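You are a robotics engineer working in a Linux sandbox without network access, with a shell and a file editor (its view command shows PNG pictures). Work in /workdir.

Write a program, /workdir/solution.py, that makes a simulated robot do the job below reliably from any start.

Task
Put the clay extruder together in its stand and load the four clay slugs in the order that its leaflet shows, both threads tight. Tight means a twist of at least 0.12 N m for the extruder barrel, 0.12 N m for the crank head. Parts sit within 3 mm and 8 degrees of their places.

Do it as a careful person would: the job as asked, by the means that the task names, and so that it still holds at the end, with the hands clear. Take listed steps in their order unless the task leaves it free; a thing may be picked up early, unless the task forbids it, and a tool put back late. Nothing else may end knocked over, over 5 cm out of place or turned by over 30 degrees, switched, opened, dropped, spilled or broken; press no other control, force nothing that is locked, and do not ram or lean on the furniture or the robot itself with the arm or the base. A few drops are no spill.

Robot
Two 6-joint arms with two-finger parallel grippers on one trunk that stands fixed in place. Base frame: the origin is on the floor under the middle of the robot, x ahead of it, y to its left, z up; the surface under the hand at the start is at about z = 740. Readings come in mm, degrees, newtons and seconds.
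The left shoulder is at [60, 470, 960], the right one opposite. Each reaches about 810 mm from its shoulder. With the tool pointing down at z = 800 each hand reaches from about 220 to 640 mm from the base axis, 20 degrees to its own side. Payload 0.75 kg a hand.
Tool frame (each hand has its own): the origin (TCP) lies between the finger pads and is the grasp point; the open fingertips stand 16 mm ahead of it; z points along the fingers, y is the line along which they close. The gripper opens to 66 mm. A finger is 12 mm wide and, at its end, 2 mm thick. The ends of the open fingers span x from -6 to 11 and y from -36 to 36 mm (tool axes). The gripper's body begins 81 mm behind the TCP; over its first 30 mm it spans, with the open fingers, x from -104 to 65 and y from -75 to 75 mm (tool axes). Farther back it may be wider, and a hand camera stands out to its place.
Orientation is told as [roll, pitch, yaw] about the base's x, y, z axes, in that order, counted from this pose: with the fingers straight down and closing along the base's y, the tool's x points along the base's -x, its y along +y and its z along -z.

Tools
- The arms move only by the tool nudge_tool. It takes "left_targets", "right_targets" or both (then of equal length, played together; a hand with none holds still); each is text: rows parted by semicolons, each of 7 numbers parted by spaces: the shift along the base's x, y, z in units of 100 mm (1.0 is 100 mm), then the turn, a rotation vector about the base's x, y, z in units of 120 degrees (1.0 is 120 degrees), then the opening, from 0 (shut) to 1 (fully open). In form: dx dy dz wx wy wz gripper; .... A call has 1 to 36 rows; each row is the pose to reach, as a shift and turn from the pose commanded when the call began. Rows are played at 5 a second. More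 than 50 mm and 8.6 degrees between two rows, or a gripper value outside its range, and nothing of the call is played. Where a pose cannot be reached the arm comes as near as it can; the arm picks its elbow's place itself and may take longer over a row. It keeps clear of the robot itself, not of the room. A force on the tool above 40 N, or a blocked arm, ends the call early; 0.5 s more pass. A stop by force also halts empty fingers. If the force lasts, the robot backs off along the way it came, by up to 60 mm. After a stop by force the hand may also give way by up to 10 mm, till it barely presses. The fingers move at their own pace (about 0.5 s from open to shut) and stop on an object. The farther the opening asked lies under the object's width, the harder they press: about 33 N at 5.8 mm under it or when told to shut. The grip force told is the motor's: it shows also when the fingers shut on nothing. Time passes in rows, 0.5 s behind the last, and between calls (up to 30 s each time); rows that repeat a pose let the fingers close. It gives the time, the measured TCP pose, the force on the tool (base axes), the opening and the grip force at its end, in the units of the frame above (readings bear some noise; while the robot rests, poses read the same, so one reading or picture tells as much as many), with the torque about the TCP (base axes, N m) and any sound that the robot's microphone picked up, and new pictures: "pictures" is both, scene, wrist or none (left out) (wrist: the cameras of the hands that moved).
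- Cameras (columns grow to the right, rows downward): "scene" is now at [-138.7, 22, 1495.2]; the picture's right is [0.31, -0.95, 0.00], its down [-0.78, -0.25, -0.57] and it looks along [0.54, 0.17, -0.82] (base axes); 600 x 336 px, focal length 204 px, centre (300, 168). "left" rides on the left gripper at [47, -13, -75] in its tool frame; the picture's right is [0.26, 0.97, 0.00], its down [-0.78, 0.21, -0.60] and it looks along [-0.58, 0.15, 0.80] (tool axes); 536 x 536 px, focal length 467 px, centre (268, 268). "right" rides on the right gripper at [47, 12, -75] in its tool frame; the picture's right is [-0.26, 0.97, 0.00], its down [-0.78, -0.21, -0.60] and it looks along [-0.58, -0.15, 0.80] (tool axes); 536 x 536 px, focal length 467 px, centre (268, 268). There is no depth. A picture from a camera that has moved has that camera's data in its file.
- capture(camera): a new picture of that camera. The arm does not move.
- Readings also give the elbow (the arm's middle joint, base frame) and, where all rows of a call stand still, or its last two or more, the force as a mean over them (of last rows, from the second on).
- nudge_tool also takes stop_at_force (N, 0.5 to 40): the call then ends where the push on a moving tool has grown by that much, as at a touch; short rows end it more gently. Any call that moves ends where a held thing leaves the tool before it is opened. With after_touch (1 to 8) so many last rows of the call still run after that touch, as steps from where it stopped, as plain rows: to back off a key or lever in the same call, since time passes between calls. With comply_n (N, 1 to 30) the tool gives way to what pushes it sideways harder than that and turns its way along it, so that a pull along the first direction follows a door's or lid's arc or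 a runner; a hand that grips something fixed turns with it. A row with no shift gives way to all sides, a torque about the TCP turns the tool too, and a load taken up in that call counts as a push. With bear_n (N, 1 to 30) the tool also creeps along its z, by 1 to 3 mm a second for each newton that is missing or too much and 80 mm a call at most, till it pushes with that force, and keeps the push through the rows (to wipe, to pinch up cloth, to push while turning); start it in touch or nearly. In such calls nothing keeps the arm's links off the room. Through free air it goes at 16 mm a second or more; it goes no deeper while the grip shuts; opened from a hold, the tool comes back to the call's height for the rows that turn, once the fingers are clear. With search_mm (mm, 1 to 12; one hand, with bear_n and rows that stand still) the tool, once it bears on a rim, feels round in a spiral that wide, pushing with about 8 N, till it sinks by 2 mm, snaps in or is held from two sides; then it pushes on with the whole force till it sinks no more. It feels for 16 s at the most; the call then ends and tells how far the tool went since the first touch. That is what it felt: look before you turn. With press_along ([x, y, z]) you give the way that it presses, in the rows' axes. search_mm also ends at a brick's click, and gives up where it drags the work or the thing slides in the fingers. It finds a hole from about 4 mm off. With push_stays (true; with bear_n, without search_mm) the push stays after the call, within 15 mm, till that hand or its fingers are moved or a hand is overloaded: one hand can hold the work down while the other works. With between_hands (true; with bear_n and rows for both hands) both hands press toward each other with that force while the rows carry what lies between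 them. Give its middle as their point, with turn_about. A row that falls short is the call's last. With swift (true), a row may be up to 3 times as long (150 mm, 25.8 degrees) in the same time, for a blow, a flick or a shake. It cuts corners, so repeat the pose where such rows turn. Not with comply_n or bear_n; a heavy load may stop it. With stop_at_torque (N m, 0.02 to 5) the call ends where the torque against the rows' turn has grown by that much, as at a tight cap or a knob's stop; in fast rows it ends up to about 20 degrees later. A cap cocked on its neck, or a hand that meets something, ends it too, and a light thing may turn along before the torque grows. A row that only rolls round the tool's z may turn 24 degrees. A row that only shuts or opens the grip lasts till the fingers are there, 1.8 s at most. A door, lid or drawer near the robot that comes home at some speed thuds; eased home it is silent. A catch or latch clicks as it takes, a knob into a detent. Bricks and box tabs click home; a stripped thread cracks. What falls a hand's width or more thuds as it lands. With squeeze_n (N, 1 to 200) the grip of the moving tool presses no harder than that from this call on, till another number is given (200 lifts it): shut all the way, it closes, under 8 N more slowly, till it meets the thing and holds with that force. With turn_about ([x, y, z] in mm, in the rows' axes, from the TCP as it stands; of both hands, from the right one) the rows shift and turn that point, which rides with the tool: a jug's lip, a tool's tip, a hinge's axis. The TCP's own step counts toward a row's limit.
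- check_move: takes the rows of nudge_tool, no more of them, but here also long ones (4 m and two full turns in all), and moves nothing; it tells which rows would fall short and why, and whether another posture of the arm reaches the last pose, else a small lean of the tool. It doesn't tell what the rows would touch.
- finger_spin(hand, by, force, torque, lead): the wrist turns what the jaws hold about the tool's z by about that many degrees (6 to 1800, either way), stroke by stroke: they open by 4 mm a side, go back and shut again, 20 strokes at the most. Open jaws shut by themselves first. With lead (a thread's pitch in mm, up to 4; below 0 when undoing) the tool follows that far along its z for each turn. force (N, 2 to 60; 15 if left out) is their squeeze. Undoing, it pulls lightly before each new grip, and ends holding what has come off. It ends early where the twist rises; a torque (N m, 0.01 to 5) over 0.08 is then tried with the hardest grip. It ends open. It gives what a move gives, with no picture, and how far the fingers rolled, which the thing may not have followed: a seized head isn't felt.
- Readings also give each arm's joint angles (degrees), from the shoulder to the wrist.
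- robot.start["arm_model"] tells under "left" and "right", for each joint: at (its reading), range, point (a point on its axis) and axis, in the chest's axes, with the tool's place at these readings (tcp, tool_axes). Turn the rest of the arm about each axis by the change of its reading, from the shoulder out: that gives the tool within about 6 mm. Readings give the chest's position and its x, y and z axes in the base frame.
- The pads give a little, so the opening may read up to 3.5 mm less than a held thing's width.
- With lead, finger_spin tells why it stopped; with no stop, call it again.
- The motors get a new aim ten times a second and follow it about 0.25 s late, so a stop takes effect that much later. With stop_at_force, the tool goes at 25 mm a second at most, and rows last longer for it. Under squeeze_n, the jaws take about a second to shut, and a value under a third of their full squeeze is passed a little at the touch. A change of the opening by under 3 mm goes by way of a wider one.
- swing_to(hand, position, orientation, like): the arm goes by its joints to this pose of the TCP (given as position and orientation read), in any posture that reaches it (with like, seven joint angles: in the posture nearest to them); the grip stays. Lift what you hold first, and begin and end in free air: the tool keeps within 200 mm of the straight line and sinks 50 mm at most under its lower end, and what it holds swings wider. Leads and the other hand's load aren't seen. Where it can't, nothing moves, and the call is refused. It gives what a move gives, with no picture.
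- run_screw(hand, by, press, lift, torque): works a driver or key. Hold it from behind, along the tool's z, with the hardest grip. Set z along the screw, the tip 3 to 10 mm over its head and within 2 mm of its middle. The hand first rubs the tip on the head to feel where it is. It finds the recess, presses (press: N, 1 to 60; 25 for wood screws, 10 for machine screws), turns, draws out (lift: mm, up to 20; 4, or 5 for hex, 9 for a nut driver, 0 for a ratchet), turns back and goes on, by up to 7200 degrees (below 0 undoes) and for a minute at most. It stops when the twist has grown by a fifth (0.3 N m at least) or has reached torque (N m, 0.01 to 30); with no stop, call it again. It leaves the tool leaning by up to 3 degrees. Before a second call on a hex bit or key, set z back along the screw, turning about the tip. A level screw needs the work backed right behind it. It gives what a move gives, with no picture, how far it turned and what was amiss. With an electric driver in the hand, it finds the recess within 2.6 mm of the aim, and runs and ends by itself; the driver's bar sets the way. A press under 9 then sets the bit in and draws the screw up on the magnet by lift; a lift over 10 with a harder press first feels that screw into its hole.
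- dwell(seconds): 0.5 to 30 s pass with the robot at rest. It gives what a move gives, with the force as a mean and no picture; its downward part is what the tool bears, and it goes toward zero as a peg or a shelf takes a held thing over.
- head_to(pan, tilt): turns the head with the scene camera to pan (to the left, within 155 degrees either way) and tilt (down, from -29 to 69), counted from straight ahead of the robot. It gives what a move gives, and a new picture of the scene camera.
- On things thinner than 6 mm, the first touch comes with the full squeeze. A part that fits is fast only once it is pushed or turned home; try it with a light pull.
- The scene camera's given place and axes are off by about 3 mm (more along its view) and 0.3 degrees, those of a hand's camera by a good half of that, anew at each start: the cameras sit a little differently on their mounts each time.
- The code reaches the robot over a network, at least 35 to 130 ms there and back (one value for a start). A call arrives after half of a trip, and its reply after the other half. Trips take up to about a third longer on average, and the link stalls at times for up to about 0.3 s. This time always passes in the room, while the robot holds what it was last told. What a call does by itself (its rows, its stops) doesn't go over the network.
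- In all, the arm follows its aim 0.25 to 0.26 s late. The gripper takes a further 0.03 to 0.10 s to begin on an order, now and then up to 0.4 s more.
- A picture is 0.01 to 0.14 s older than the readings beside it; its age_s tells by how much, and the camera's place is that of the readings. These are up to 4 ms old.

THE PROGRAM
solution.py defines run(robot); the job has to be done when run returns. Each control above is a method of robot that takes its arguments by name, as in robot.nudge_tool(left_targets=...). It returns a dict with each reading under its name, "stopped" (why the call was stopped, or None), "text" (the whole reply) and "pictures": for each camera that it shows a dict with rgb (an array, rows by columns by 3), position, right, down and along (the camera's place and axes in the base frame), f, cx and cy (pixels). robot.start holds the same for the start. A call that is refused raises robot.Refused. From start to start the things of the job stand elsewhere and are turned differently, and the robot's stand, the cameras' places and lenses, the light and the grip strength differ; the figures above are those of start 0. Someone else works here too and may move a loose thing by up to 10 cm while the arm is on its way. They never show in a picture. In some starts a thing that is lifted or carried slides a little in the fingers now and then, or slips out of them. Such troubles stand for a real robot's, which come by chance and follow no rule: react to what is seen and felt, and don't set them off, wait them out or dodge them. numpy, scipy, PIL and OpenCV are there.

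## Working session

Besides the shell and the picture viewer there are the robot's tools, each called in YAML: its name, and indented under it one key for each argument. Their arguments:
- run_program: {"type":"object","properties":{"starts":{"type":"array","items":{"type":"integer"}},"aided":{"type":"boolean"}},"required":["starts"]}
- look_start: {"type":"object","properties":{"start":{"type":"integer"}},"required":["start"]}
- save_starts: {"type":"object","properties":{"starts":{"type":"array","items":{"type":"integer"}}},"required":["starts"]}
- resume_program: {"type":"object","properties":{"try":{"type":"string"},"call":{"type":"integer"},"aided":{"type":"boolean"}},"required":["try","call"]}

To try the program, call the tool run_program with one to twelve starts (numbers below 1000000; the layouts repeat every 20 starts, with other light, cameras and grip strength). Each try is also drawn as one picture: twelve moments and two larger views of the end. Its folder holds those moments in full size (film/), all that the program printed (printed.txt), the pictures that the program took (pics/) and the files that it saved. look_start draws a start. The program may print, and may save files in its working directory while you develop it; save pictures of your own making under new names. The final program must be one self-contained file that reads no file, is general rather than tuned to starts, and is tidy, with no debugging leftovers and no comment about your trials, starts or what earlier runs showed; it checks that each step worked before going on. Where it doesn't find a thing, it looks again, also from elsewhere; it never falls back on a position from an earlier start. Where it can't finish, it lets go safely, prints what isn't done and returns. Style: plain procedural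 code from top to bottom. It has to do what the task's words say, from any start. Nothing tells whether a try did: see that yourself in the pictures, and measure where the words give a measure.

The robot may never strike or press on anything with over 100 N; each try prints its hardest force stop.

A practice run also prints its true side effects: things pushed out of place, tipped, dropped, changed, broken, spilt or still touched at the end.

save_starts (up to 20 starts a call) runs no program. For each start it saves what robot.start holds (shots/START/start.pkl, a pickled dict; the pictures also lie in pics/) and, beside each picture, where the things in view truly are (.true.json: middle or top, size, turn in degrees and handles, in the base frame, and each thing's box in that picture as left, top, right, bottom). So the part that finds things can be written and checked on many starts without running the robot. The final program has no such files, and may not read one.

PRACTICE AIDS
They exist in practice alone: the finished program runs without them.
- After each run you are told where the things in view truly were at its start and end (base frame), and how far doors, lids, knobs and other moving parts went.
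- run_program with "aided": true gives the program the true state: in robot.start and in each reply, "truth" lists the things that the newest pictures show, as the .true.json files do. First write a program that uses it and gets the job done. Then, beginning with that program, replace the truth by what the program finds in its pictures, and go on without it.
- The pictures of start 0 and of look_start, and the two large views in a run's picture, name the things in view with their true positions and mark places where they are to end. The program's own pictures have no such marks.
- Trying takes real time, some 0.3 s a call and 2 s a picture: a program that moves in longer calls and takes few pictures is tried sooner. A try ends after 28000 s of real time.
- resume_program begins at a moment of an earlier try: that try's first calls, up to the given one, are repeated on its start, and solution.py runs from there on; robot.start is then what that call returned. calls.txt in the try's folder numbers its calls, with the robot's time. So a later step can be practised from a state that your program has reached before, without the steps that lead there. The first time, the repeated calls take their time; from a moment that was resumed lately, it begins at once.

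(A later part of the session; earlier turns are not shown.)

```bash
cd /workdir/dev/src; cat 65_check.py 70_screw.py 80_run.py; cd ..; cat dbg.py e1.py x_drop.py ed.py build.py
```

```text
# ---------------------------------------------------------------- checking what was put in

FINGERTIPS = (0, 3, 16)
# How red and how blue the bore looks against the stand's plate, by the part that is uppermost in it.
BORE_TINTS = dict(nozzle=(-0.35, 0.55), die=(0.19, 0.07), white=(0.19, 0.07), black=(0.19, 0.07), purple=(0.19, 0.31),
                  pink=(0.58, 0.25), piston=(0.38, -0.76))


def take_back(job, name):
    """Note that a part is not in its place in the stand after all."""
    job["seats"].pop(name, None)
    job["put_in"].remove(name)
    job["fallen"].add(name)
    job["places"][name] = job["stand"]


def measure_seat(job, arm, name):
    """The pose of the uppermost part in a picture from the side, and how far it is over its seat and out of true."""
    part, (R, p) = PARTS[name], job["seats"][name]
    R_stand, p_stand = job["stand"]
    below = placed(assembly(dict(seats={key: pose for key, pose in job["seats"].items() if key != name})), R.T, -R.T @ p)
    planes = below["planes"] + part["shape"]["planes"]
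    turns = range(0, part["period"], 15) if part["period"] else [0]
    wobble = 0.2 if "twist" in part else 2
    for swing in (0, 50, -50):
        view = look_at(job, arm, p_stand + p + UP * min(part["height"] / 2, 15), 210, swing, 16)
        if not view:
            continue
        base = best_fit(view, dict(below, planes=planes), [(R_stand @ R, p_stand + p + shift) for shift in SHIFTS],
                        [3, 3, 3, 1, 1, 1.5], 16)
        starts = [(base["R"] @ turn(UP * angle), base["p"] + UP * z) for z in (0, 3, 6, 9) for angle in turns]
        fit = best_fit(view, dict(part["shape"], planes=planes), starts, [0.2, 0.2, 2, wobble, wobble, 8 if part["period"] else 0], 0)
        if min(base["share"], fit["share"]) > 0.6:
            return (fit["R"], fit["p"]), (fit["p"] - base["p"])[2] + p[2] - part["seat"], lean(base["R"].T @ fit["R"])
    take_back(job, name)
    raise Trouble(f"the {name} doesn't show in the stand")


def check_nozzle(job, arm):
    """See that the nozzle is down in its socket."""
    _, height, angle = measure_seat(job, arm, "nozzle")
    if height > 2.5 or angle > 5:
        take_back(job, "nozzle")
        raise Trouble("the nozzle is not down in its socket")


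def ring_share(view, ring):
    """How much of a ring shows as an edge."""
    pixels = project(view, ring)
    normals = pixels - pixels.mean(0)
    offsets, clear = edge_profiles(view, pixels, normals / np.linalg.norm(normals, axis=1)[:, None], 3)
    return (clear * (np.abs(offsets) < 0.7)).max(1).mean()


def lies_square(view, name, R, entry, clear):
    """Whether a loose part lies square in the bore: the die hides all the blue under it, the others show a round rim."""
    radius = PARTS[name]["width"] / 2
    if name == "die":
        red, _, blue = sample(view["smooth"], project(view, entry + loop(0.8 * radius, -9))[None])[0].T + 8
        return np.ptp(np.log(blue / red)) < 0.45
    return max(ring_share(view, loop(radius, -depth) @ R.T + entry) for depth in range(6, 90, 2)) > clear


def lies_on_rim(job, arm, name):
    """Whether a loose part stands or lies level on the mouth, so that pushing it cannot help."""
    pose = perched(job, arm, name)
    return bool(pose) and abs(wrapped(lean(pose[0]), 90)) < 15 and middle_of(name, *pose)[2] > mouth_place(job)[2]


def poke(job, arm, depth):
    """Push what has stuck in the mouth so far down with the shut fingertips."""
    entry = mouth_place(job)
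    solids, points = obstacles(job, entry), hand_points(FULL_OPENING)
    choices = [(*best_yaw(arm, FINGERTIPS, solids, points, job["stand"][0], entry + UP * 25, tilt, 0), tilt)
               for tilt in range(0, 45, 4)]
    _, yaw, tilt = max(choices, key=lambda choice: choice[0] - choice[2] / 8)
    travel(job, arm, *lifted(arm, grip_pose(FINGERTIPS, entry + UP * 35, yaw, tilt)))
    entry = measure_mouth(job, look(job, arm))[1]
    set_fingers(job, arm, 0, squeeze_n=10)
    steer(job, arm, *grip_pose(FINGERTIPS, entry + UP * 20, yaw, tilt), 1.0, 3)
    press_down(job, arm, *grip_pose(FINGERTIPS, entry - UP * depth, yaw, tilt), 4.0)
    rise(job, arm, 32 + depth)
    set_fingers(job, arm, FULL_OPENING)


def check_inside(job, arm, name):
    """See from above that a loose part lies square down in the bore, and help it down where it has stuck."""
    for clear in (0.42, 0.33, 0.27, 0.27):
        view = look_down(job, arm, mouth_place(job))
        R, entry = measure_mouth(job, view)
        square = lies_square(view, name, R, entry, clear)
        if square or lies_on_rim(job, arm, name):
            break
        poke(job, arm, 10 if name == "die" else 3)
    if not square:
        take_back(job, name)
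        raise Trouble(f"the {name} is stuck in the mouth")
    rings = np.vstack([loop(share * PARTS[name]["width"], -10) for share in (0.325, 0.38, 0.435)])
    bore, plate = (sample(view["smooth"], project(view, points)[None])[0] for points in (entry + rings, job["stand"][1] + loop(45, 14)))
    seen = tints_of(bore, np.median(plate, axis=0)).mean(0)[:2]
    if np.linalg.norm(seen - BORE_TINTS[name]) > 1.5 * min(np.linalg.norm(seen - tint) for tint in BORE_TINTS.values()):
        take_back(job, name)
        raise Trouble(f"the {name} doesn't show in the bore")


# ---------------------------------------------------------------- screwing

PITCH = 1.5
# Twists as they are felt, in N m. The joints' friction alone may feel like 0.11, and a weak grip slips at 0.24.
# On its seat, a thread's twist grows by about 0.04 with each step of a stroke.
RISING, FIRM, HARD = 0.11, 0.16, 0.3
BEARING = 3.5  # N
BAR_PLAY = 22.0  # how far the crank's bar may be turned from the middle of the gap between the fingers


def plan_strokes(job, name):
    """Choose the arm and the least tilt that allow good strokes round the stand's axis, and their range of yaws."""
    foot = job["stand"][1] + job["seats"][name][1]
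    plans = []
    for arm, tilt in itertools.product(job["arms"], range(0, 37, 4)):
        middle = outward(arm, foot)
        sweep = next((angle for angle in range(0, 155, 2) for side in (-1, 1)
                      if slack(arm, *grip_pose(PARTS[name]["twist"], foot, middle + side * angle, tilt)) < 0), 155) - 2
        enough = 95 - BAR_PLAY if name == "crank" else 60
        plans.append((min(sweep, enough) - tilt / 20 + sweep / 1000, arm, tilt, (middle - sweep, middle + sweep)))
    return max(plans, key=lambda plan: plan[0])[1:]


def first_yaw(name, R, yaws):
    """The yaw at which the next stroke begins, with the part turned as R."""
    if name != "crank":
        return yaws[1]
    bar = yaws[1] + BAR_PLAY - (yaws[1] + BAR_PLAY - heading(R[:, 1])) % 180
    return min(yaws[1], bar if bar > yaws[0] + 60 else bar + BAR_PLAY)


def twist_felt(arm):
    """The twist that resists a clockwise turn, from the torque about the tool's axis and the lag of the hand's roll."""
    axis = arm["read"][0][:, 2]
    told = -np.dot(arm["reply"][arm["side"] + "_torque"], axis)
    lag = inverse(arm, *arm["aim"])[5] - inverse(arm, *arm["read"])[5] - 0.3
    return (told + STIFFNESS[5] * lag) / 2 / -axis[2]


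def stroke(job, arm, name, angle):
    """Turn the gripped part clockwise by this angle, in steps. Tells if it got tight.

    The hand bears down on the part, the harder the more it rises, so that it cannot draw anything out of the stand.
    """
    R, p = tool_pose(arm)
    axis = p + R @ [PARTS[name]["twist"][1], 0, PARTS[name]["twist"][2]]
    way = [(turn(-UP * turned) @ R, axis + turn(-UP * turned) @ (p - axis) - UP * PITCH * turned / 360)
           for turned in np.arange(0, angle + 1, 4)]
    felt, heights = [0.0], []
    while way:
        count = 1 if felt[-1] > RISING else 3
        heights.append(tool_pose(arm)[1][2])
        press = min(BEARING + heights[-1] - min(heights), 9.0)
        move(job, arm, [command_for(arm, joints_for(arm, *pose), 0.0, press) for pose in way[:count]])
        del way[:count]
        if twist_felt(arm) > RISING:
            move(job, arm, [arm["aim"]] * 3)
        felt.append(twist_felt(arm))
        if felt[-1] > HARD or sum(twist > FIRM for twist in felt[-7:]) == 5:
            return True
    return False


def screw(job, name):
    """Screw a part home, stroke by stroke, till it is tight and down on its seat."""
    part = PARTS[name]
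    arm, tilt, yaws = plan_strokes(job, name)
    take_turn(job, arm)
    R_stand, p_stand = job["stand"]
    R, foot = R_stand @ job["seats"][name][0], p_stand + job["seats"][name][1]
    for _ in range(16):
        travel(job, arm, *over(arm, name, part["twist"], *grip_pose(part["twist"], foot, first_yaw(name, R, yaws), tilt)),
               FULL_OPENING)
        fit = fit_part(look(job, arm), name, R, foot, 3, 16, any_turn=True)
        if fit["share"] < 0.5:
            R, foot = measure_seat(job, arm, name)[0]
            continue
        R, foot = fit["R"], fit["p"]
        yaw = first_yaw(name, R, yaws)
        close_in(job, arm, name, *grip_pose(part["twist"], foot, yaw, tilt), 3.0)
        shut_on(job, arm, name)
        tight = stroke(job, arm, name, yaw - yaws[0])
        R = turn(UP * (heading(tool_pose(arm)[0][:, 1]) - 90 - yaw)) @ R
        job["seats"][name] = R_stand.T @ R, UP * part["seat" if tight else "rest"]
        let_go(job, arm, above_grip(name, "twist"))
        if tight:
            if measure_seat(job, arm, name)[1] > 2.8:
                raise Trouble(f"the {name} is hard to turn before it is down")
            return
    raise Trouble(f"the {name} does not get tight")


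# ---------------------------------------------------------------- the job

def note_loss(job, arm):
    """Note that the load has left the fingers. Over the mouth it may have dropped in, which the step's check will show."""
    name = arm["load"]["name"]
    R, p = tool_pose(arm)
    place = np.append((R @ arm["load"]["p"] + p)[:2], TABLE)
    job["fallen"].add(name)
    if at_stand(job, place):
        note_put_in(job, arm)
    else:
        job["places"][name] = np.eye(3), place
    arm["load"] = None


def recover(job):
    """Put back what a hand still holds, and bring the hands up into free air."""
    for arm in job["arms"]:
        with contextlib.suppress(Trouble):
            if arm["load"] and holds(arm):
                set_down(job, arm, *arm["load"]["origin"])
        if arm["load"]:
            note_loss(job, arm)
        with contextlib.suppress(Trouble):
            if arm["asked"] < FULL_OPENING or arm["read"][1][2] < LOWEST_LOOK:
                let_go(job, arm, 70)


def find_upright(job, name):
    """Find a part, and stand it up if it has fallen over."""
    for _ in range(5):
        look_for(job, name)
        if lean(job["places"][name][0]) < 12:
            return
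        turn_over(job, name)
    raise Trouble(f"the {name} does not stay upright")


def fetch(job, name):
    """Find a part, pick it up and put it into the stand."""
    find_upright(job, name)
    choice = plan(job, name)
    arm = take_turn(job, choice["arm"])
    pick(job, arm, name, PARTS[name]["grip"], choice["R"])
    put_in(job, arm, name)


def add_part(job, name):
    """Do the leaflet's step for one part and check it; try again where something goes wrong."""
    for _ in range(6):
        try:
            if name not in job["put_in"]:
                fetch(job, name)
            if name == "nozzle":
                check_nozzle(job, job["working"])
            elif "twist" in PARTS[name]:
                screw(job, name)
            else:
                check_inside(job, job["working"], name)
            return
        except Trouble as trouble:
            print(f"{name}: {trouble}")
            recover(job)
    raise Trouble(f"the {name} could not be put in its place")


def run(robot):
    job = dict(robot=robot, arms=[new_arm(robot.start, side) for side in ("left", "right")], working=None,
               stand=None, clutter=[], places={}, put_in=[], seats={}, fallen=set())
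    to_do = ["nozzle", "die", "barrel", "slugs", "piston", "crank"]
    try:
        for arm in job["arms"]:
            take_over(job, arm)
        survey(job)
        calibrate(job)
        to_do[3:4] = job["order"]
        while to_do:
            add_part(job, to_do[0])
            del to_do[0]
        print("The extruder is put together and loaded, and both threads are tight.")
    except (Trouble, robot.Refused) as trouble:
        print(f"Stopped, because {trouble}. Not done: {', '.join(to_do)}.")
        recover(job)
    for arm in job["arms"]:
        with contextlib.suppress(Trouble):
            park(job, arm)
import pickle,os,time,sys
np.set_printoptions(precision=1,suppress=True,linewidth=220)
class Wrap:
    def __init__(s,robot): s.r=robot;s.start=robot.start;s.Refused=robot.Refused;s.n=0;s.t=0;s.last=robot.start
    def __getattr__(s,name):
        f=getattr(s.r,name)
        def g(**k):
            s.n+=1;r=f(**k);s.t=r.get('clock',s.t);s.last=r
            if r.get('stopped'): log('STOP',name,r['stopped'])
            known=('clock','left_','right_','chest','head pan','stops so','left joints','right joints')
            extra=[l for l in r['text'].splitlines() if l.strip() and not l.startswith(known)]
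            if extra: log('TEXT',name,' | '.join(extra)[:400])
            return r
        return g
W=None;NV=[0]
LOG=[None]
def log(*a):
    LOG[0]=LOG[0] or open('log.txt','w');print('%4d %6.1f'%(W.n,W.t),*a,flush=True,file=LOG[0])
def fitstr(f): return 'share %.2f n %d p %s r %s sd %s'%(f['share'],f['count'],f['p'],turn_of(f['R']),np.sqrt(np.diag(f['cov'])))
_make_view=make_view
def make_view(pic):
    v=_make_view(pic);v['rgb']=np.asarray(pic['rgb']);return v
def overlay(v,shape,R,p,tag):
    P,uv,n,o=edge_points(v,shape,R,p);im=np.ascontiguousarray(v['rgb'][::-1,::-1,::-1]);uv=535-uv;size=400
    im=(255*(im/255.)**.75).astype(np.uint8)
    c,hf=((uv.min(0)+uv.max(0))/2,np.ptp(uv,axis=0).max()/2+25) if len(uv) else (np.array([268,268]),268)
    s=size/(2*hf);M=np.array([[s,0,-(c[0]-hf)*s],[0,s,-(c[1]-hf)*s]]);o=cv2.warpAffine(im,M,(size,size),flags=cv2.INTER_CUBIC)
    for u in uv: cv2.circle(o,tuple(int(x) for x in M@np.r_[u,1]*8),8,(0,0,255),-1,cv2.LINE_AA,3)
    NV[0]+=1;cv2.putText(o,'%d %s'%(W.n,tag),(3,14),0,.5,(0,255,255));os.makedirs('ov',exist_ok=True);cv2.imwrite('ov/%04d_%03d_%s.png'%(W.n,NV[0],tag.split()[0]),o)
def keep(v,**k):
    os.makedirs('views',exist_ok=True)
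    pickle.dump(dict({a:b for a,b in v.items() if a!='smooth'},**k),open('views/%04d_%03d.pkl'%(W.n,NV[0]),'wb'))
_best_fit=best_fit
def best_fit(view,shape,starts,spread,search):
    f=_best_fit(view,shape,starts,spread,search);who=sys._getframe(1).f_code.co_name
    log('  fit',who,fitstr(f),'from',starts[0][1]);overlay(view,shape,f['R'],f['p'],who+' %.2f'%f['share']);keep(view,who=who,fit=f,start=starts[0],shape=shape)
    return f
_fit_fallen=fit_fallen
def fit_fallen(view,name,turns,*a):
    f=_fit_fallen(view,name,turns,*a);shape=PARTS[name]['shape'];who='fallen'
    log('  fit fallen',name,'lean %.0f hd %.0f'%(lean(f['R']),heading(f['R'][:,2])),fitstr(f),'from',a[0])
    if f['share']>0.5 or len(turns)==1: overlay(view,shape,f['R'],f['p'],who+' %.2f'%f['share']);keep(view,who=who,fit=f,shape=shape)
    return f
_steer=steer;_move=move;TR=[None]
def move(job,arm,poses,*a,**k):
    _move(job,arm,poses,*a,**k)
    if TR[0]: TR[0]()
def steer(job,arm,R,p,*a,**k):
    out=[]
    def note():
        Rn,pn=tool_pose(arm);m=p-pn;out.append('%.1f,%.1f,%.1f/%.1f'%(*m,np.linalg.norm(turn_of(R@Rn.T))))
    note();TR[0]=note
    try: return _steer(job,arm,R,p,*a,**k)
    finally: TR[0]=None;log('  steer',*a,' '.join(out),'| lead',arm['trim'])
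_travel=travel
def travel(job,arm,R,p,*a,**k):
    t=W.t;_travel(job,arm,R,p,*a,**k);log('  travel',arm['side'],'%.0fs'%(W.t-t),'miss',p-tool_pose(arm)[1])
def state(arm,tag):
    r=arm['reply'];s=arm['side'];R,p=tool_pose(arm)
    log(' ',tag,'tcp',p,'yaw %.1f'%(heading(R[:,1])-90),'F',np.array(r[s+'_force']),'T',r[s+'_torque'][2],'op',arm['opening'])
_stroke=stroke
def stroke(job,arm,name,angle,*a,**k):
    state(arm,'grip');out=[];p0=tool_pose(arm)[1];y0=heading(tool_pose(arm)[0][:,1]);tw=PARTS[name]['twist'];dev=[]
    def ax(): R,p=tool_pose(arm);return p+R@[tw[1],0,tw[2]]
    a0=ax()
    def note(): out.append('%.0f'%(100*twist_felt(arm)));dev.append(ax()-a0)
    TR[0]=note
    try: r=_stroke(job,arm,name,angle,*a,**k)
    finally:
        TR[0]=None;log('  twists',' '.join(out))
    log('  stroke %.0f turned %.0f'%(angle,(y0-heading(tool_pose(arm)[0][:,1]))%360),'dev',np.min(dev,0),np.max(dev,0),'op',arm['opening']);return r
def brief(x):
    if isinstance(x,dict): return x['side'] if 'side' in x else '' if 'robot' in x or 'smooth' in x else '{'+' '.join('%s=%s'%(k,brief(v)) for k,v in x.items())+'}'
    if isinstance(x,np.ndarray): return 'R'+str(turn_of(x)) if x.shape==(3,3) else str(x)
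    if isinstance(x,(tuple,list)): return '('+' '.join(brief(v) for v in x[:6])+')'
    if isinstance(x,float): return '%.2f'%x
    return str(x)
def traced(name,before=False):
    f=globals()[name]
    def g(*a,**k):
        if before: log(name,*[brief(x) for x in a])
        try: r=f(*a,**k)
        except Trouble as e: log(name,'TROUBLE',e);raise
        if not before: log(' ',name,*([] if before else [brief(x) for x in a]),'->',brief(r))
        return r
    globals()[name]=g
_press_down=press_down
def press_down(job,arm,R,p,*a,**k):
    global glide
    g=glide;out=[]
    def glide(job,arm,*b,**kk):
        g(job,arm,*b,**kk)
        if len(b)>3: out.append('%g:%.1f,%.1f,%.1f'%(b[3],*(tool_pose(arm)[1]-p)))
    try: return _press_down(job,arm,R,p,*a,**k)
    finally: glide=g;log('  down',' '.join(out))
_ring_share=ring_share;RINGS=[]
def ring_share(v,ring):
    r=_ring_share(v,ring);RINGS.append(r)
    if len(RINGS)==42: log('  rings %.2f'%max(RINGS),''.join('%d'%min(9,10*x) for x in RINGS));RINGS.clear()
    return r
_rise=rise
def rise(job,arm,h):
    p=tool_pose(arm)[1];_rise(job,arm,h);log('  rise',h,tool_pose(arm)[1]-p)
for _n in('plan','line_up','measure_mouth','lower','perched','fingertip_room','plan_strokes','measure_seat'): traced(_n)
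for _n in('locate','pick','put_in','look_at','screw','poke','set_down','turn_over','note_loss','recover','check_inside'): traced(_n,True)
_set_fingers=set_fingers
def set_fingers(job,arm,opening,**k):
    _set_fingers(job,arm,opening,**k);log('  fingers',opening,'->',arm['opening'],arm['reply'][arm['side']+'_grasp_force'])
def checkpoint(job,tag):
    os.makedirs('ck',exist_ok=True);pickle.dump({k:v for k,v in job.items() if k!='robot'},open('ck/%04d_%s.pkl'%(W.n,tag),'wb'));log('CHECKPOINT',tag)
def restore(path):
    job=pickle.load(open(path,'rb'));job['robot']=W;W.n=int(os.path.basename(path)[:4]);return job
def snap(job,arm,tag):
    v=tool_view(job,arm);os.makedirs('ov',exist_ok=True);im=np.ascontiguousarray(v['rgb'][::-1,::-1,::-1]);NV[0]+=1
    cv2.putText(im,'%d %s'%(W.n,tag),(3,14),0,.5,(0,255,255));cv2.imwrite('ov/%04d_%03d_snap.png'%(W.n,NV[0]),im)
    R,p=tool_pose(arm);keep(dict(v,R=R@v['R'],p=R@v['p']+p),who=tag,stand=job['stand'])

def guarded(body):
    def run(robot):
        global W;W=Wrap(robot)
        try: body(W)
        except Exception as e:
            import traceback;log(traceback.format_exc());print('EXC',repr(e))
    return run

CALLS=[]
_play=play
def play(job,arm,poses,*a,**k):
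    before=arm['aim'];r=_play(job,arm,poses,*a,**k);rp=arm['reply'];sd=arm['side']
    CALLS.append(dict(n=W.n,t=W.t,side=sd,rows=len(poses),qc=inverse(arm,*poses[-1]),qr=inverse(arm,*arm['read']),qj=np.delete(rp[sd+'_joint angles'],2),aim=poses[-1],read=arm['read'],true=tool_pose(arm),
        F=rp[sd+'_force'],T=rp[sd+'_torque'],op=arm['opening'],stopped=r,tag=TAG[0],load=arm['load'] and dict(arm['load'])))
    with open('calls.pkl','ab') as f: pickle.dump(CALLS[-1],f)
    return r
TAG=['']

_print=print
def print(*a,**k):
    _print(*a,**k)
    if 'file' not in k: log('PRINT',*a)
_add_part=add_part
def add_part(job,name):
    checkpoint(job,name);_add_part(job,name)
_screw=screw
def screw(job,name):
    checkpoint(job,name+'_in');_screw(job,name)
_calibrate=calibrate
def calibrate(job):
    log('stand',brief(job['stand']),job['order']);_calibrate(job);log('stand',brief(job['stand']),[a['offsets'] for a in job['arms']])
run=guarded(run)
RNG=np.random.default_rng(5)
def drop(job,arm):
    """dev only: open the fingers while carrying"""
    R,p=tool_pose(arm);d=(job['stand'][1]-p)*[1,1,0];n=np.linalg.norm(d)
    h=RNG.uniform(15,90);go=RNG.uniform(0.1,0.6)*n
    glide(job,arm,*lifted(arm,(R,p),p[2]+h))
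    R,p=tool_pose(arm);poses=commands(arm,straight((R,p),lifted(arm,(R,p+d/n*go)),20))
    k=int(RNG.integers(0,max(len(poses)-5,1)));Ra,pa=arm['aim']
    rows=[[*(q-pa)/100,*turn_of(S@Ra.T)/120,0.0 if i<k else 1.0] for i,(S,q) in enumerate(poses)][:36]
    r=job['robot'].nudge_tool(**{arm['side']+'_targets':'; '.join(' '.join('%.6f'%v for v in row) for row in rows)})
    take_readings(arm,r);arm['load']=None;arm['asked']=FULL_OPENING;take_over(job,arm);log('DROP h %.0f go %.0f'%(h,go),tool_pose(arm)[1])
NAMES={'nozzle':'extruder nozzle','die':'die disc','barrel':'extruder barrel','piston':'brass piston','crank':'crank head',**{c:c+' clay slug' for c in SLUG_COLOURS}}
def truth_of(name):
    t=W.last.get('truth') or []
    t=t['things'] if isinstance(t,dict) else t
    return next((x for x in t if x['name']==NAMES[name]),None)
def body(robot):
    global RNG;RNG=np.random.default_rng(int(abs(robot.start['left_position'][0])*10))
    job = dict(robot=robot, arms=[new_arm(robot.start, side) for side in ("left", "right")], working=None,
               stand=None, clutter=[], places={}, put_in=[], seats={})
    for arm in job["arms"]: take_over(job, arm)
    survey(job);calibrate(job);data=[]
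    for name in('nozzle','die','piston',*SLUG_COLOURS,'barrel','crank'):
        try:
            look_for(job,name);c=plan(job,name);arm=take_turn(job,c['arm']);pick(job,arm,name,c['yaw'],c['tilt']);p0=tool_pose(arm)[1];drop(job,arm)
            job['put_in'].append(name);rise(job,arm,30);t=None;views=[]
            sv=scene_view(job);t=truth_of(name)
            guess=np.array(t['centre']) if t else p0*[1,1,0]+UP*TABLE
            for sw in(0,50,-50):
                arm=take_turn(job,nearer_arm(job,guess));v=look_at(job,arm,guess*[1,1,0]+UP*(TABLE+10),270-abs(sw),sw) if guess[2]>700 else None
                if v:
                    t=truth_of(name) or t;guess=np.array(t['centre']) if t else guess;views.append({k:x for k,x in v.items() if k!='smooth'})
            print(name,p0[:2],t and (t['centre'],t['tilt']))
            data.append(dict(name=name,truth=t,views=views,scene={k:x for k,x in sv.items() if k!='smooth'},job={k:v for k,v in pickle.loads(pickle.dumps({k:v for k,v in job.items() if k!='robot'})).items()}))
            pickle.dump(data,open('drops.pkl','wb'))
        except Trouble as e: print(name,'TROUBLE',e);recover(job)
run=guarded(body)
def sub(path, old, new, count=1):
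    path='/workdir/dev/src/'+path if '/' not in path else path
    s=open(path).read()
    assert old in s, (path, old[:60])
    open(path,'w').write(s.replace(old,new,count))
def cut(path, start, end, new):
    path='/workdir/dev/src/'+path if '/' not in path else path
    s=open(path).read();a=s.index(start);b=s.index(end,a) if end else len(s)
    open(path,'w').write(s[:a]+new+s[b:])
import sys,glob
src=''.join(open(f).read() for f in sorted(glob.glob('/workdir/dev/src/*.py')))
for extra in sys.argv[1:]: src+='\n\n'+open(extra).read()
open('/workdir/solution.py','w').write(src)
compile(src,'solution.py','exec');print(len(src.splitlines()),'lines')
```

```bash
cd /workdir; ls runs | tail -30; cat dev/an34.py; for r in runs/028_* runs/037_*; do echo == $r; grep -E "grip tcp|twists|stroke|screw|STOP" $r/log.txt | awk '/screw/{print} /twists/{l=$0} /measure_seat/{print l}' | cut -c1-200; grep -B0 -E "twists" $r/log.txt | awk '{m=0; for(i=4;i<=NF;i++) if($i>m) m=$i; if (m>=16) print}' | cut -c1-220; done
```

```text
031_start201
031_start203
031_start204
032_start200
033_start205
033_start207
033_start211
033_start215
034_start205
034_start211
034_start215
035_start205
035_start211
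035_start215
036_start220
036_start221
036_start222
036_start223
036_start226
036_start228
036_start229
036_start232
036_start234
036_start237
036_start238
036_start239
037_start221
037_start229
037_start237
037_start238
import sys,glob,pickle,re,numpy as np
for f in sorted(glob.glob('dev/src/*.py'))[:1]: exec(open(f).read())
np.set_printoptions(precision=2,suppress=True,linewidth=250)
def calls(d):
    f=open(d+'/calls.pkl','rb');o=[]
    while True:
        try:o.append(pickle.load(f))
        except EOFError:return o
for d in sorted(sum([glob.glob('runs/%s*'%r) for r in sys.argv[1:]],[])):
    L=open(d+'/log.txt').read().splitlines();C=calls(d);rng=[]
    for l in L:
        w=l.split()
        if len(w)>3 and w[2]=='screw' and w[3] in('barrel','crank'): name=w[3]
        if len(w)>3 and w[2]=='plan_strokes': tilt=w[6]
        if len(w)>2 and w[2]=='grip': a=int(w[0])
        if len(w)>2 and w[2]=='twists': rng.append((name,tilt,a,int(w[0])))
    for part in('barrel','crank'):
        R=[r for r in rng if r[0]==part];free=[];
        for k,(name,tilt,a,b) in enumerate(R):
            cs=[c for c in C if a<c['n']<=b];rows=[]
            for i,c in enumerate(cs):
                ax=c['read'][0][:,2];told=-np.dot(c['T'],ax)/-ax[2];lag=(c['qc']-c['qr'])[5]/-ax[2]
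                still=i>0 and np.allclose(c['aim'][1],cs[i-1]['aim'][1]) and np.allclose(c['aim'][0],cs[i-1]['aim'][0])
                if still: rows.pop()
                rows.append((told,lag,still,c['qr'][5]))
            rows=np.array(rows)
            if not len(rows): continue
            felt=(rows[:,0]+.25*(rows[:,1]-.3))/2
            if k<len(R)-2 or (k<len(R)-1 and felt.max()<.2): free.append(rows)
            else: print('   ',a,' '.join('%.0f/%.1f'%(100*t,l) for t,l,_,_ in rows[max(0,np.argmax(felt>.13)-2):][:22]))
        if free:
            A=np.vstack(free);felt=(A[:,0]+.25*(A[:,1]-.3))/2;m3=np.convolve(felt,np.ones(3)/3,'valid')
            print(d[5:],part,'tilt',tilt,'free n',len(A),'told %.2f+-%.2f lag %.2f+-%.2f max %.1f felt med %.2f max %.2f m3 %.2f'%(A[:,0].mean(),A[:,0].std(),A[:,1].mean(),A[:,1].std(),A[:,1].max(),np.median(felt),felt.max(),m3.max()))
== runs/028_start158
 113  284.0 screw  barrel
 492 1049.0 screw  crank
 312  622.5   twists 16 11 20 20 20 17 25 17 43 41
 727 1498.3   twists 3 5 14 11 10 13 9 9 21 17 29 22 23 19 25 23 24 20
== runs/028_start160
 127  344.4 screw  barrel
 444  988.8 screw  crank
 269  572.7   twists 7 9 9 8 7 7 9 8 6 6 3 17 14 15 14 22 20 28 25 25 25 32 29 55 51
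 628 1323.7   twists 2 18 14 17 11 23 22 24 23 27 22 29 28
 640 1352.2   twists 42 29 52 50
== runs/028_start161
 132  314.7 screw  barrel
 468  987.5 screw  crank
 272  537.3   twists 5 2 5 8 7 5 2 5 3 6 8 23 21 22 19 27 22 19 12 -3 25 23 32 29
 624 1259.0   twists 3 4 1 2 4 2 4 3 5 12 11 21 18 21 22 27 25 43 37
== runs/028_start162
 132  315.6 screw  barrel
 485 1006.4 screw  crank
 275  542.4   twists 2 3 0 3 2 5 0 4 5 3 2 7 8 19 17 23 20 25 27 23 26 44 38
 659 1305.6   twists 4 14 13 16 13 19 17 21 19 29 29 51 49
== runs/028_start165
 109  285.1 screw  barrel
 434  912.8 screw  crank
 248  504.1   twists 4 5 6 3 3 1 -1 4 6 3 5 11 17 14 18 14 22 18 27 23 32 31
 597 1193.0   twists 4 7 11 9 4 7 2 6 17 17 21 23 24 21 22 23 41 34
== runs/028_start166
== runs/028_start167
 107  272.2 screw  barrel
 415  885.0 screw  crank
 242  487.8   twists 1 7 7 7 8 4 3 3 3 5 5 7 14 14 15 14 19 18 22 19 25 23 39 34
 573 1168.4   twists 4 14 13 22 21 24 21 23 25 46 43
== runs/028_start168
 114  286.5 screw  barrel
 479 1087.5 screw  crank
 252  506.8   twists 3 2 6 3 7 4 7 5 6 4 7 19 13 18 15 7 19 15 24 20 24 23 23 22 35 31
 644 1385.4   twists 9 22 21 24 21 25 23 30 27 39 34
== runs/028_start171
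 115  273.2 screw  barrel
 427  901.2 screw  crank
 256  495.9   twists 9 10 13 6 8 7 5 1 3 1 5 22 19 17 17 24 20 25 18 26 16 24 20
 560 1111.1   twists 5 9 9 6 7 13 13 5 9 11 10 13 14 8 11 11 11 13 9 14 9 16 15 6
 596 1165.1   twists 10 5 9 7 8 12 8 10 10 13 8 10 12 9 7 9 13 13 14 15 12 13 11 12 15 16 13 16
 626 1214.3   twists 8 5 10 9 7 11 9 10 7 14 10 25 24 27 23 30 25 27 21 33 29
== runs/028_start173
 108  272.5 screw  barrel
 416  889.2 screw  crank
 242  486.9   twists 6 6 4 9 6 8 2 4 5 7 16 12 12 11 25 22 22 22 35 34
 581 1175.2   twists 11 26 26 27 24 33 31
== runs/028_start174
 116  294.8 screw  barrel
 416  894.3 screw  crank
 246  500.3   twists 8 2 3 5 7 -0 3 2 3 5 3 8 18 9 26 24 30 28 45 44
 580 1179.7   twists 10 23 18 24 20 26 24 35 31
== runs/028_start179
 115  292.5 screw  barrel
 423  913.1 screw  crank
 254  514.3   twists 4 10 9 0 3 4 3 4 3 5 3 4 13 15 15 13 19 15 22 20 28 17 29 30 49 46
 585 1199.3   twists 6 15 17 19 18 21 20 31 24 37 27
== runs/037_start221
 114  252.8 screw  barrel
 514  974.5 screw  crank
 264  488.7   twists 2 3 6 3 1 2 3 5 2 4 4 5 15 14 13 12 22 23 22 18 22 21 47 43
 675 1239.9   twists 5 7 6 5 5 5 3 3 3 12 10 22 17 24 24 24 20 38 38
== runs/037_start229
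 111  254.8 screw  barrel
 413  827.0 screw  crank
 241  458.6   twists -2 -4 3 1 1 -2 -3 -0 -1 9 22 18 20 19 22 23 40 40
 570 1092.0   twists 6 15 15 13 10 41 38
== runs/037_start237
 115  263.3 screw  barrel
 419  851.6 screw  crank
 255  487.1   twists 3 7 8 8 6 8 5 9 5 8 11 9 18 16 22 20 26 26 22 23 30 27 47 43
 608 1181.1   twists 8 18 17 20 20 21 21 23 23 28 28
== runs/037_start238
 111  252.2 screw  barrel
 478  984.4 screw  crank
 301  581.2   twists 13 10 24 20 25 26 33 33
 707 1404.7   twists 10 10 0 11 9 5 13 8 19 16 24 22 30 25 24 24 16 15 18 16
```

```bash
cd /workdir; for r in runs/036_* runs/035_* runs/037_*; do echo $r $(ls $r | tr '\n' ' ') $(du -sh $r | cut -f1); done; ls dev/x_* dev/an4* dev/p4*
```

```text
runs/036_start220 ov views 12K
runs/036_start221 ov views 20K
runs/036_start222 ov views 12K
runs/036_start223 ov views 20K
runs/036_start226 ov views 12K
runs/036_start228 ov views 12K
runs/036_start229 ov views 28K
runs/036_start232 ov views 20K
runs/036_start234 ov views 12K
runs/036_start237 ov views 52K
runs/036_start238 ov views 12K
runs/036_start239 ov views 12K
runs/035_start205 ov views 20K
runs/035_start211 ov views 56K
runs/035_start215 ov views 20K
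runs/037_start221 calls.pkl calls.txt ck film film.png log.txt ov pics printed.txt solution.py views 265M
runs/037_start229 calls.pkl calls.txt ck film film.png log.txt ov pics printed.txt solution.py views 267M
runs/037_start237 calls.pkl calls.txt ck film film.png log.txt ov pics printed.txt solution.py views 269M
runs/037_start238 calls.pkl calls.txt ck film film.png log.txt ov pics printed.txt solution.py views 280M
dev/an4.py
dev/an40.py
dev/an41.pkl
dev/an41.py
dev/an42.py
dev/an43.py
dev/an44.py
dev/x_ck.py
dev/x_drop.py
dev/x_settle.pyls: cannot access 'dev/p4*': No such file or directory
```

```bash
cd /workdir; grep -l "left the tool" runs/*/log.txt; for r in 021_start105 026_start149 026_start150; do echo == $r; grep -B6 -A14 "STOP.*left the tool" runs/$r/log.txt | cut -c1-230 | head -50; done
```

```text
runs/014_start0/log.txt
runs/015_start11/log.txt
runs/018_start11/log.txt
runs/018_start3/log.txt
runs/021_start105/log.txt
runs/026_start149/log.txt
runs/026_start150/log.txt
runs/028_start166/log.txt
== 021_start105
1244 1737.0   travel left 2s miss [ 1.4  0.1 -3.9]
1245 1737.8   fit fit_part share 0.94 n 257 p [417.   36.9 793.4] r [  0.4   0.2 123.4] sd [0.1 0.1 0.3 0.1 0.1 0. ] from [416.8  36.9 793.5]
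1248 1743.0   steer 2.5 4 1.4,0.1,-49.3/1.2 0.6,0.7,-4.1/1.0 -0.6,1.6,-4.2/0.7 1.5,-0.5,3.3/0.6 | lead [ 0.  -0.1  0.9  0.  -0.8 -0.8]
1250 1745.4   steer 1.1 3.0 1.5,-0.5,-4.7/0.6 2.1,-1.3,0.9/0.7 0.3,0.6,-2.3/0.2 | lead [ 0.   0.   1.   0.1 -1.  -1. ]
1251 1746.5   fingers 0 -> 28.8 29.5
1251 1746.5   grip tcp [416.6  36.5 859.7] yaw -257.6 F [-5.5  6.   0.3] T 0.06 op 28.8
1269 1765.2 STOP nudge_tool stopped in row 3 (left hand): the held thing left the tool; the commanded pose is now the measured one
1269 1765.2 TEXT nudge_tool stopped in row 3 (left hand): the held thing left the tool; the commanded pose is now the measured one
1270 1766.0   twists -14 4 -3 -2 -11 -4 13 9 33 28 28 28 21 20 -10 12 8
1270 1766.0 screw TROUBLE the left arm was stopped: stopped in row 3 (left hand): the held thing left the tool; the commanded pose is now the measured one
1270 1766.0 PRINT barrel: the left arm was stopped: stopped in row 3 (left hand): the held thing left the tool; the commanded pose is now the measured one
1270 1766.0 recover 
1272 1768.6   fingers 66.0 -> 66.0 0.1
1273 1771.2   rise 70 [ 0.5  0.3 71.1]
1273 1771.2 CHECKPOINT barrel_in
1273 1771.2 screw  barrel
1273 1771.2   plan_strokes  barrel -> (left 0 (-203.43 102.57))
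1274 1775.5   travel left 4s miss [ 0.2 -0.6  5. ]
1275 1776.3   fit fit_part share 0.92 n 274 p [416.8  36.8 793.4] r [  0.6   0.1 123.4] sd [0.1 0.1 0.2 0.1 0.1 0. ] from [419.   35.6 791.1]
1276 1778.4   steer 2.5 4 -1.9,0.7,-38.2/0.6 -0.0,-0.0,0.7/0.2 | lead [-0.  -0.1  0.2 -0.  -0.2 -0. ]
1277 1779.6   steer 1.1 3.0 -0.0,-0.0,-7.3/0.2 0.0,-0.2,-1.6/0.1 | lead [-0.  -0.   0.3 -0.  -0.3 -0. ]
--
2295 3016.1   travel left 2s miss [ 0.7  0.2 -1.4]
2296 3016.9   fit fit_part share 0.93 n 261 p [416.6  37.  793.4] r [  0.6   0.  151.7] sd [0.1 0.1 0.3 0.1 0.1 0. ] from [416.9  36.7 793.1]
2297 3019.2   steer 2.5 4 0.4,0.3,-46.0/1.0 1.6,-0.7,-2.5/1.1 | lead [ 0.   0.2 -0.1  0.  -0.1 -0.4]
2299 3021.8   steer 1.1 3.0 1.6,-0.7,-10.5/1.1 1.9,-0.9,-2.0/0.6 0.7,0.5,0.7/0.6 | lead [ 0.   0.4 -0.2  0.  -0.1 -0.8]
2300 3023.0   fingers 0 -> 28.7 29.7
2300 3023.0   grip tcp [416.   36.4 856.6] yaw -257.9 F [ 18.4 -20.    4.2] T -0.07 op 28.7
2319 3044.1 STOP nudge_tool stopped in row 3 (left hand): the held thing left the tool; the commanded pose is now the measured one
2319 3044.1 TEXT nudge_tool stopped in row 3 (left hand): the held thing left the tool; the commanded pose is now the measured one
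2320 3044.8   twists -14 5 -4 -2 -10 -5 13 7 30 26 28 25 26 22 -6 9 -1 -19
2320 3044.8 screw TROUBLE the left arm was stopped: stopped in row 3 (left hand): the held thing left the tool; the commanded pose is now the measured one
2320 3044.8 PRINT barrel: the left arm was stopped: stopped in row 3 (left hand): the held thing left the tool; the commanded pose is now the measured one
2320 3044.8 recover 
2322 3047.4   fingers 66.0 -> 65.7 0.1
2323 3050.1   rise 70 [-0.6  0.2 69.9]
2323 3050.1 CHECKPOINT barrel_in
2323 3050.1 screw  barrel
2323 3050.1   plan_strokes  barrel -> (left 0 (-203.43 102.57))
2324 3055.3   travel left 5s miss [ 0.1 -0.8  5.9]
2325 3056.1   fit fit_part share 0.42 n 277 p [425.3  30.9 789.5] r [  0.5  -0.3 151.7] sd [0.2 0.2 0.4 0.1 0.1 0. ] from [419.   35.6 791.1]
2325 3056.1 look_at  left [419.   35.6 806.1] 210 0 16
2326 3064.3   travel left 8s miss [1.1 0.2 1.6]
== 026_start149
 230  479.6   travel left 13s miss [ 0.2  0.6 -0.5]
 231  480.4   fit fit_part share 0.93 n 262 p [424.   89.4 792.7] r [ -0.    0.7 170.1] sd [0.2 0.1 0.3 0.1 0.1 0. ] from [424.2  89.4 793.9]
 232  483.4   steer 2.5 4 -0.1,0.6,-46.9/0.4 0.6,-0.3,-0.3/0.5 | lead [ 0.   0.1 -0.1 -0.   0.1 -0.1]
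 233  484.9   steer 1.1 3.0 0.6,-0.3,-8.3/0.5 -0.5,0.2,-1.2/0.1 | lead [ 0.   0.1 -0.1  0.   0.  -0.2]
 234  486.1   fingers 0 -> 28.0 20.9
 234  486.1   grip tcp [424.5  89.3 857.9] yaw -253.3 F [  9.  -10.    0.7] T 0.01 op 28.0
 266  522.5 STOP nudge_tool stopped in row 3 (left hand): the held thing left the tool; the commanded pose is now the measured one
 266  522.5 TEXT nudge_tool stopped in row 3 (left hand): the held thing left the tool; the commanded pose is now the measured one
 267  523.3   twists -1 0 -3 -2 -1 0 -1 0 -1 -1 -1 -1 2 13 9 23 22 34 30 39 31 26 26 27 4 17 12 20 16 13 3
 267  523.3 screw TROUBLE the left arm was stopped: stopped in row 3 (left hand): the held thing left the tool; the commanded pose is now the measured one
 267  523.3 PRINT barrel: the left arm was stopped: stopped in row 3 (left hand): the held thing left the tool; the commanded pose is now the measured one
 267  523.3 recover 
 269  526.2   fingers 66.0 -> 66.0 0.1
 270  529.2   rise 70 [ 0.5 -0.2 71.1]
 270  529.2 CHECKPOINT barrel_in
 270  529.2 screw  barrel
 270  529.2   plan_strokes  barrel -> (left 0 (-199.26 106.74))
 272  539.5   travel left 10s miss [ 2.   0.5 -4.2]
 273  540.3   fit fit_part share 0.41 n 264 p [427.7  78.6 796.9] r [ -1.1  -0.3 170.1] sd [0.2 0.2 0.5 0.2 0.2 0. ] from [425.   88.7 795.2]
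 273  540.3 look_at  left [425.   88.7 810.2] 210 0 16
 274  548.5   travel left 8s miss [ 1.1  0.6 -0.6]
== 026_start150
 236  486.2   travel left 14s miss [-0.   1.3  0.6]
 237  487.0   fit fit_part share 0.95 n 272 p [413.6  88.1 792.6] r [ -0.    0.1 169.5] sd [0.1 0.1 0.2 0.1 0.1 0. ] from [414.1  88.1 794. ]
 238  489.7   steer 2.5 4 -0.7,1.4,-45.8/0.4 -0.6,0.4,1.4/0.2 | lead [-0.  -0.1  0.1 -0.  -0.   0. ]
 239  491.3   steer 1.1 3.0 -0.6,0.4,-6.6/0.2 1.0,-0.4,0.0/0.5 | lead [-0.   0.  -0.   0.   0.  -0.1]
 240  492.5   fingers 0 -> 28.8 20.8
 240  492.5   grip tcp [412.9  88.4 856.7] yaw -254.4 F [-3.2  4.5  0.5] T 0.0 op 28.8
 281  536.2 STOP nudge_tool stopped in row 1 (left hand): the held thing left the tool; the commanded pose is now the measured one
 281  536.2 TEXT nudge_tool stopped in row 1 (left hand): the held thing left the tool; the commanded pose is now the measured one
 282  537.0   twists 4 7 3 6 3 3 9 2 1 7 8 15 11 14 12 23 21 24 21 27 24 28 24 22 18 26 22 20 15 23 18 3 11 28 23 30 27 16 13 6
 282  537.0 screw TROUBLE the left arm was stopped: stopped in row 1 (left hand): the held thing left the tool; the commanded pose is now the measured one
 282  537.0 PRINT barrel: the left arm was stopped: stopped in row 1 (left hand): the held thing left the tool; the commanded pose is now the measured one
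 282  537.0 recover 
 284  540.1   fingers 66.0 -> 66.1 0.2
 285  543.1   rise 70 [-1.   0.1 70.1]
 285  543.1 CHECKPOINT barrel_in
 285  543.1 screw  barrel
 285  543.1   plan_strokes  barrel -> (left 0 (-200.15 105.85))
 287  553.3   travel left 10s miss [ 0.4 -1.1 -0.2]
 288  554.1   fit fit_part share 0.31 n 285 p [423.6  81.4 794.6] r [ -1.1  -0.2 169.5] sd [0.2 0.2 0.7 0.2 0.2 0. ] from [415.   87.2 795.5]
 288  554.1 look_at  left [415.   87.2 810.5] 210 0 16
 289  562.5   travel left 8s miss [-0.1  0.4  0. ]
```

```bash
cd /workdir; for r in 026_start149 026_start150; do echo == $r; grep -A45 "STOP.*left the tool" runs/$r/log.txt | cut -c1-200 | tail -32; cat runs/$r/printed.txt | head; done; ls runs/026_start149
```

```text
== 026_start149
 274  548.5   travel left 8s miss [ 1.1  0.6 -0.6]
 275  549.3   fit measure_seat share 0.78 n 452 p [425.9  88.8 793.6] r [ -1.7   0.7 170.2] sd [0.2 0.1 0.2 0.1 0.1 0.1] from [425.   88.7 795.2]
 275  549.3   fit measure_seat share 0.29 n 200 p [425.9  88.8 801.5] r [ -3.7   1.6 170.2] sd [0.2 0.2 0.4 0.3 0.3 0. ] from [425.9  88.8 793.6]
 275  549.3 look_at  left [425.   88.7 810.2] 210 50 16
 276  553.5   travel left 4s miss [-0.2 -0.4  0.3]
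 277  554.3   fit measure_seat share 0.69 n 465 p [425.6  90.5 795.1] r [ -1.   -0.1 170. ] sd [0.2 0.1 0.2 0.1 0.1 0.1] from [425.   88.7 795.2]
 277  554.3   fit measure_seat share 0.23 n 201 p [425.6  90.4 802.2] r [ -1.    1.1 170. ] sd [0.2 0.2 0.6 0.2 0.6 0. ] from [425.6  90.5 795.1]
 277  554.3 look_at  left [425.   88.7 810.2] 210 -50 16
 278  560.5   travel left 6s miss [ 0.2 -0.4 -0.3]
 279  561.2   fit measure_seat share 0.78 n 465 p [423.7  88.8 797.6] r [ -0.3   0.2 169.6] sd [0.1 0.2 0.3 0.1 0.1 0.1] from [425.   88.7 795.2]
 279  561.2   fit measure_seat share 0.31 n 203 p [423.7  88.8 806.3] r [  1.2   1.  169.6] sd [0.2 0.2 0.3 0.5 0.2 0. ] from [423.7  88.8 797.6]
 279  561.2 measure_seat TROUBLE the barrel doesn't show in the stand
 279  561.2 screw TROUBLE the barrel doesn't show in the stand
 279  561.2 PRINT barrel: the barrel doesn't show in the stand
 279  561.2 recover 
 280  567.5   travel left 6s miss [ 1.3 -0.5  0.5]
 281  568.6 locate   barrel
 281  568.6 look_at  left [218.  320.  782.5] 270 -70.00
 282  575.5   travel left 7s miss [ 0.6 -0.2  0.8]
 283  576.3   fit fit_part share 0.20 n 137 p [182.3 283.1 741.3] r [ 0. -0. -0.] sd [0.7 1.4 1.9 0.4 0.4 0. ] from [190. 310. 740.]
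 283  576.3   fit fit_part share 0.25 n 161 p [201.4 364.3 739.3] r [-0.1 -0.1 -0. ] sd [0.6 0.7 1.5 0.4 0.4 0. ] from [192. 344. 740.]
 283  576.3   fit fit_part share 0.27 n 139 p [265.1 254.  739.8] r [0.  0.2 0. ] sd [0.5 1.5 1.5 0.4 0.4 0. ] from [262. 226. 740.]
 283  576.3 look_at  left [488.   66.  782.5] 270 0.00
 284  582.2   travel left 6s miss [-0.7  1.1 -0.7]
 285  583.0   fit fit_part share 0.69 n 56 p [425.4  32.  741.8] r [ 0. -0.  0.] sd [0.9 1.2 1.7 0.5 0.5 0. ] from [428.  30. 740.]
 285  583.0   fit fit_part share 0.55 n 52 p [424.3  28.6 739.2] r [-0.1 -0.  -0. ] sd [0.9 1.2 1.9 0.5 0.5 0. ] from [438.   6. 740.]
 285  583.0   fit fit_part share 0.44 n 112 p [623.6 -85.5 738. ] r [-0.1  0.1  0. ] sd [1.7 1.4 1.4 0.4 0.4 0. ] from [606. -82. 740.]
 285  583.0 look_at  left [425.4  32.  782.5] 270 0.00
 286  586.3   travel left 3s miss [ 0.7 -3.  -0.7]
 287  587.0   fit fit_part share 0.50 n 69 p [603.9  52.2 739.2] r [-0.1  0.1 -0. ] sd [2.7 0.9 2.  0.4 0.5 0. ] from [608.  44. 740.]
 287  587.0   fit fit_part share 0.45 n 106 p [634.9 -91.7 741.2] r [ 0.1 -0.1  0. ] sd [2.2 1.4 1.5 0.4 0.4 0. ] from [606. -86. 740.]
 287  587.0   fit fit_part share 0.24 n 175 p [341.4  40.8 741. ] r [-0.2  0.1  0. ] sd [0.3 0.5 1.7 0.3 0.3 0. ] from [344.  42. 740.]
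barrel: the left arm was stopped: stopped in row 3 (left hand): the held thing left the tool; the commanded pose is now the measured one
barrel: the barrel doesn't show in the stand
barrel: the barrel was not found
barrel: the barrel was not found
barrel: the barrel is no longer where it was
barrel: the barrel was not found
Stopped, because the barrel could not be put in its place. Not done: barrel, purple, white, pink, black, piston, crank.
== 026_start150
 289  562.5   travel left 8s miss [-0.1  0.4  0. ]
 290  563.3   fit measure_seat share 0.81 n 470 p [416.   87.6 794.6] r [ -1.1  -0.5 170. ] sd [0.1 0.1 0.2 0.1 0.1 0.1] from [415.   87.2 795.5]
 290  563.3   fit measure_seat share 0.26 n 207 p [416.   87.6 804.7] r [  0.4   0.4 170. ] sd [0.2 0.2 0.3 0.3 0.3 0. ] from [416.   87.6 794.6]
 290  563.3 look_at  left [415.   87.2 810.5] 210 50 16
 291  567.7   travel left 4s miss [0.7 0.4 0.7]
 292  568.5   fit measure_seat share 0.73 n 479 p [417.1  89.8 794.5] r [ -0.9  -0.8 169.5] sd [0.2 0.1 0.2 0.1 0.1 0.1] from [415.   87.2 795.5]
 292  568.5   fit measure_seat share 0.33 n 207 p [417.1  89.9 802.7] r [ -1.8  -2.5 169.5] sd [0.2 0.2 0.4 0.2 0.5 0. ] from [417.1  89.8 794.5]
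 292  568.5 look_at  left [415.   87.2 810.5] 210 -50 16
 293  574.8   travel left 6s miss [0.3 0.3 1.3]
 294  575.6   fit measure_seat share 0.81 n 472 p [413.5  85.8 798.9] r [  0.2  -0.3 169.2] sd [0.1 0.2 0.2 0.1 0.1 0.1] from [415.   87.2 795.5]
 294  575.6   fit measure_seat share 0.31 n 212 p [413.5  85.8 808.3] r [  0.4  -1.7 169.2] sd [0.2 0.2 0.2 0.4 0.2 0. ] from [413.5  85.8 798.9]
 294  575.6 measure_seat TROUBLE the barrel doesn't show in the stand
 294  575.6 screw TROUBLE the barrel doesn't show in the stand
 294  575.6 PRINT barrel: the barrel doesn't show in the stand
 294  575.6 recover 
 295  581.9   travel left 6s miss [ 0.7  0.4 -0.6]
 296  583.0 locate   barrel
 296  583.0 look_at  right [386.   -6.  782.5] 270 0.00
 297  588.6   travel right 6s miss [ 1.6  1.7 -1.4]
 298  589.4   fit fit_part share 0.41 n 62 p [571.8  -5.1 740.3] r [ 0.  0. -0.] sd [2.8 1.2 2.  0.5 0.5 0. ] from [578.   8. 740.]
 298  589.4   fit fit_part share 0.43 n 44 p [393.2  -1.8 739.8] r [0.3 0.  0. ] sd [1.  0.8 2.3 0.4 0.5 0. ] from [378. -20. 740.]
 298  589.4   fit fit_part share 0.43 n 68 p [543.2 -14.  740.9] r [-0. -0.  0.] sd [2.5 1.2 1.9 0.5 0.5 0. ] from [522. -14. 740.]
 298  589.4 look_at  right [352.   -4.  782.5] 270 0.00
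 299  592.6   travel right 3s miss [1.9 2.4 0.2]
 300  593.4   fit fit_part share 0.41 n 63 p [389.7 353.  739.2] r [ 0.1 -0.1  0. ] sd [1.3 3.5 1.9 0.5 0.5 0. ] from [390. 334. 740.]
 300  593.4   fit fit_part share 0.36 n 57 p [361.3 306.2 739.8] r [ 0.1 -0.  -0. ] sd [0.9 3.1 1.9 0.5 0.4 0. ] from [358. 300. 740.]
 300  593.4   fit fit_part share 0.39 n 63 p [389.4 352.  739.6] r [ 0.  -0.1  0. ] sd [1.3 3.5 1.9 0.5 0.5 0. ] from [400. 366. 740.]
 301  599.2   travel right 6s miss [ 1.  -0.5  1. ]
 301  599.2 look_at  left [398.  392.  782.5] 270 0.00
 302  603.4   travel left 4s miss [1.1 1.3 2.4]
 303  604.1   fit fit_part share 0.40 n 158 p [389.6 390.6 740.1] r [ 0.2  0.2 -0. ] sd [0.8 1.2 0.8 0.4 0.3 0. ] from [396. 400. 740.]
 303  604.1   fit fit_part share 0.29 n 178 p [372.5 364.3 740.8] r [0.  0.1 0. ] sd [0.7 1.  0.9 0.4 0.4 0. ] from [368. 346. 740.]
barrel: the left arm was stopped: stopped in row 1 (left hand): the held thing left the tool; the commanded pose is now the measured one
barrel: the barrel doesn't show in the stand
barrel: the barrel was not found
barrel: the barrel was not found
barrel: the barrel was not found
barrel: the barrel was not found
Stopped, because the barrel could not be put in its place. Not done: barrel, purple, white, pink, black, piston, crank.
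calls.pkl
calls.txt
log.txt
printed.txt
solution.py
```

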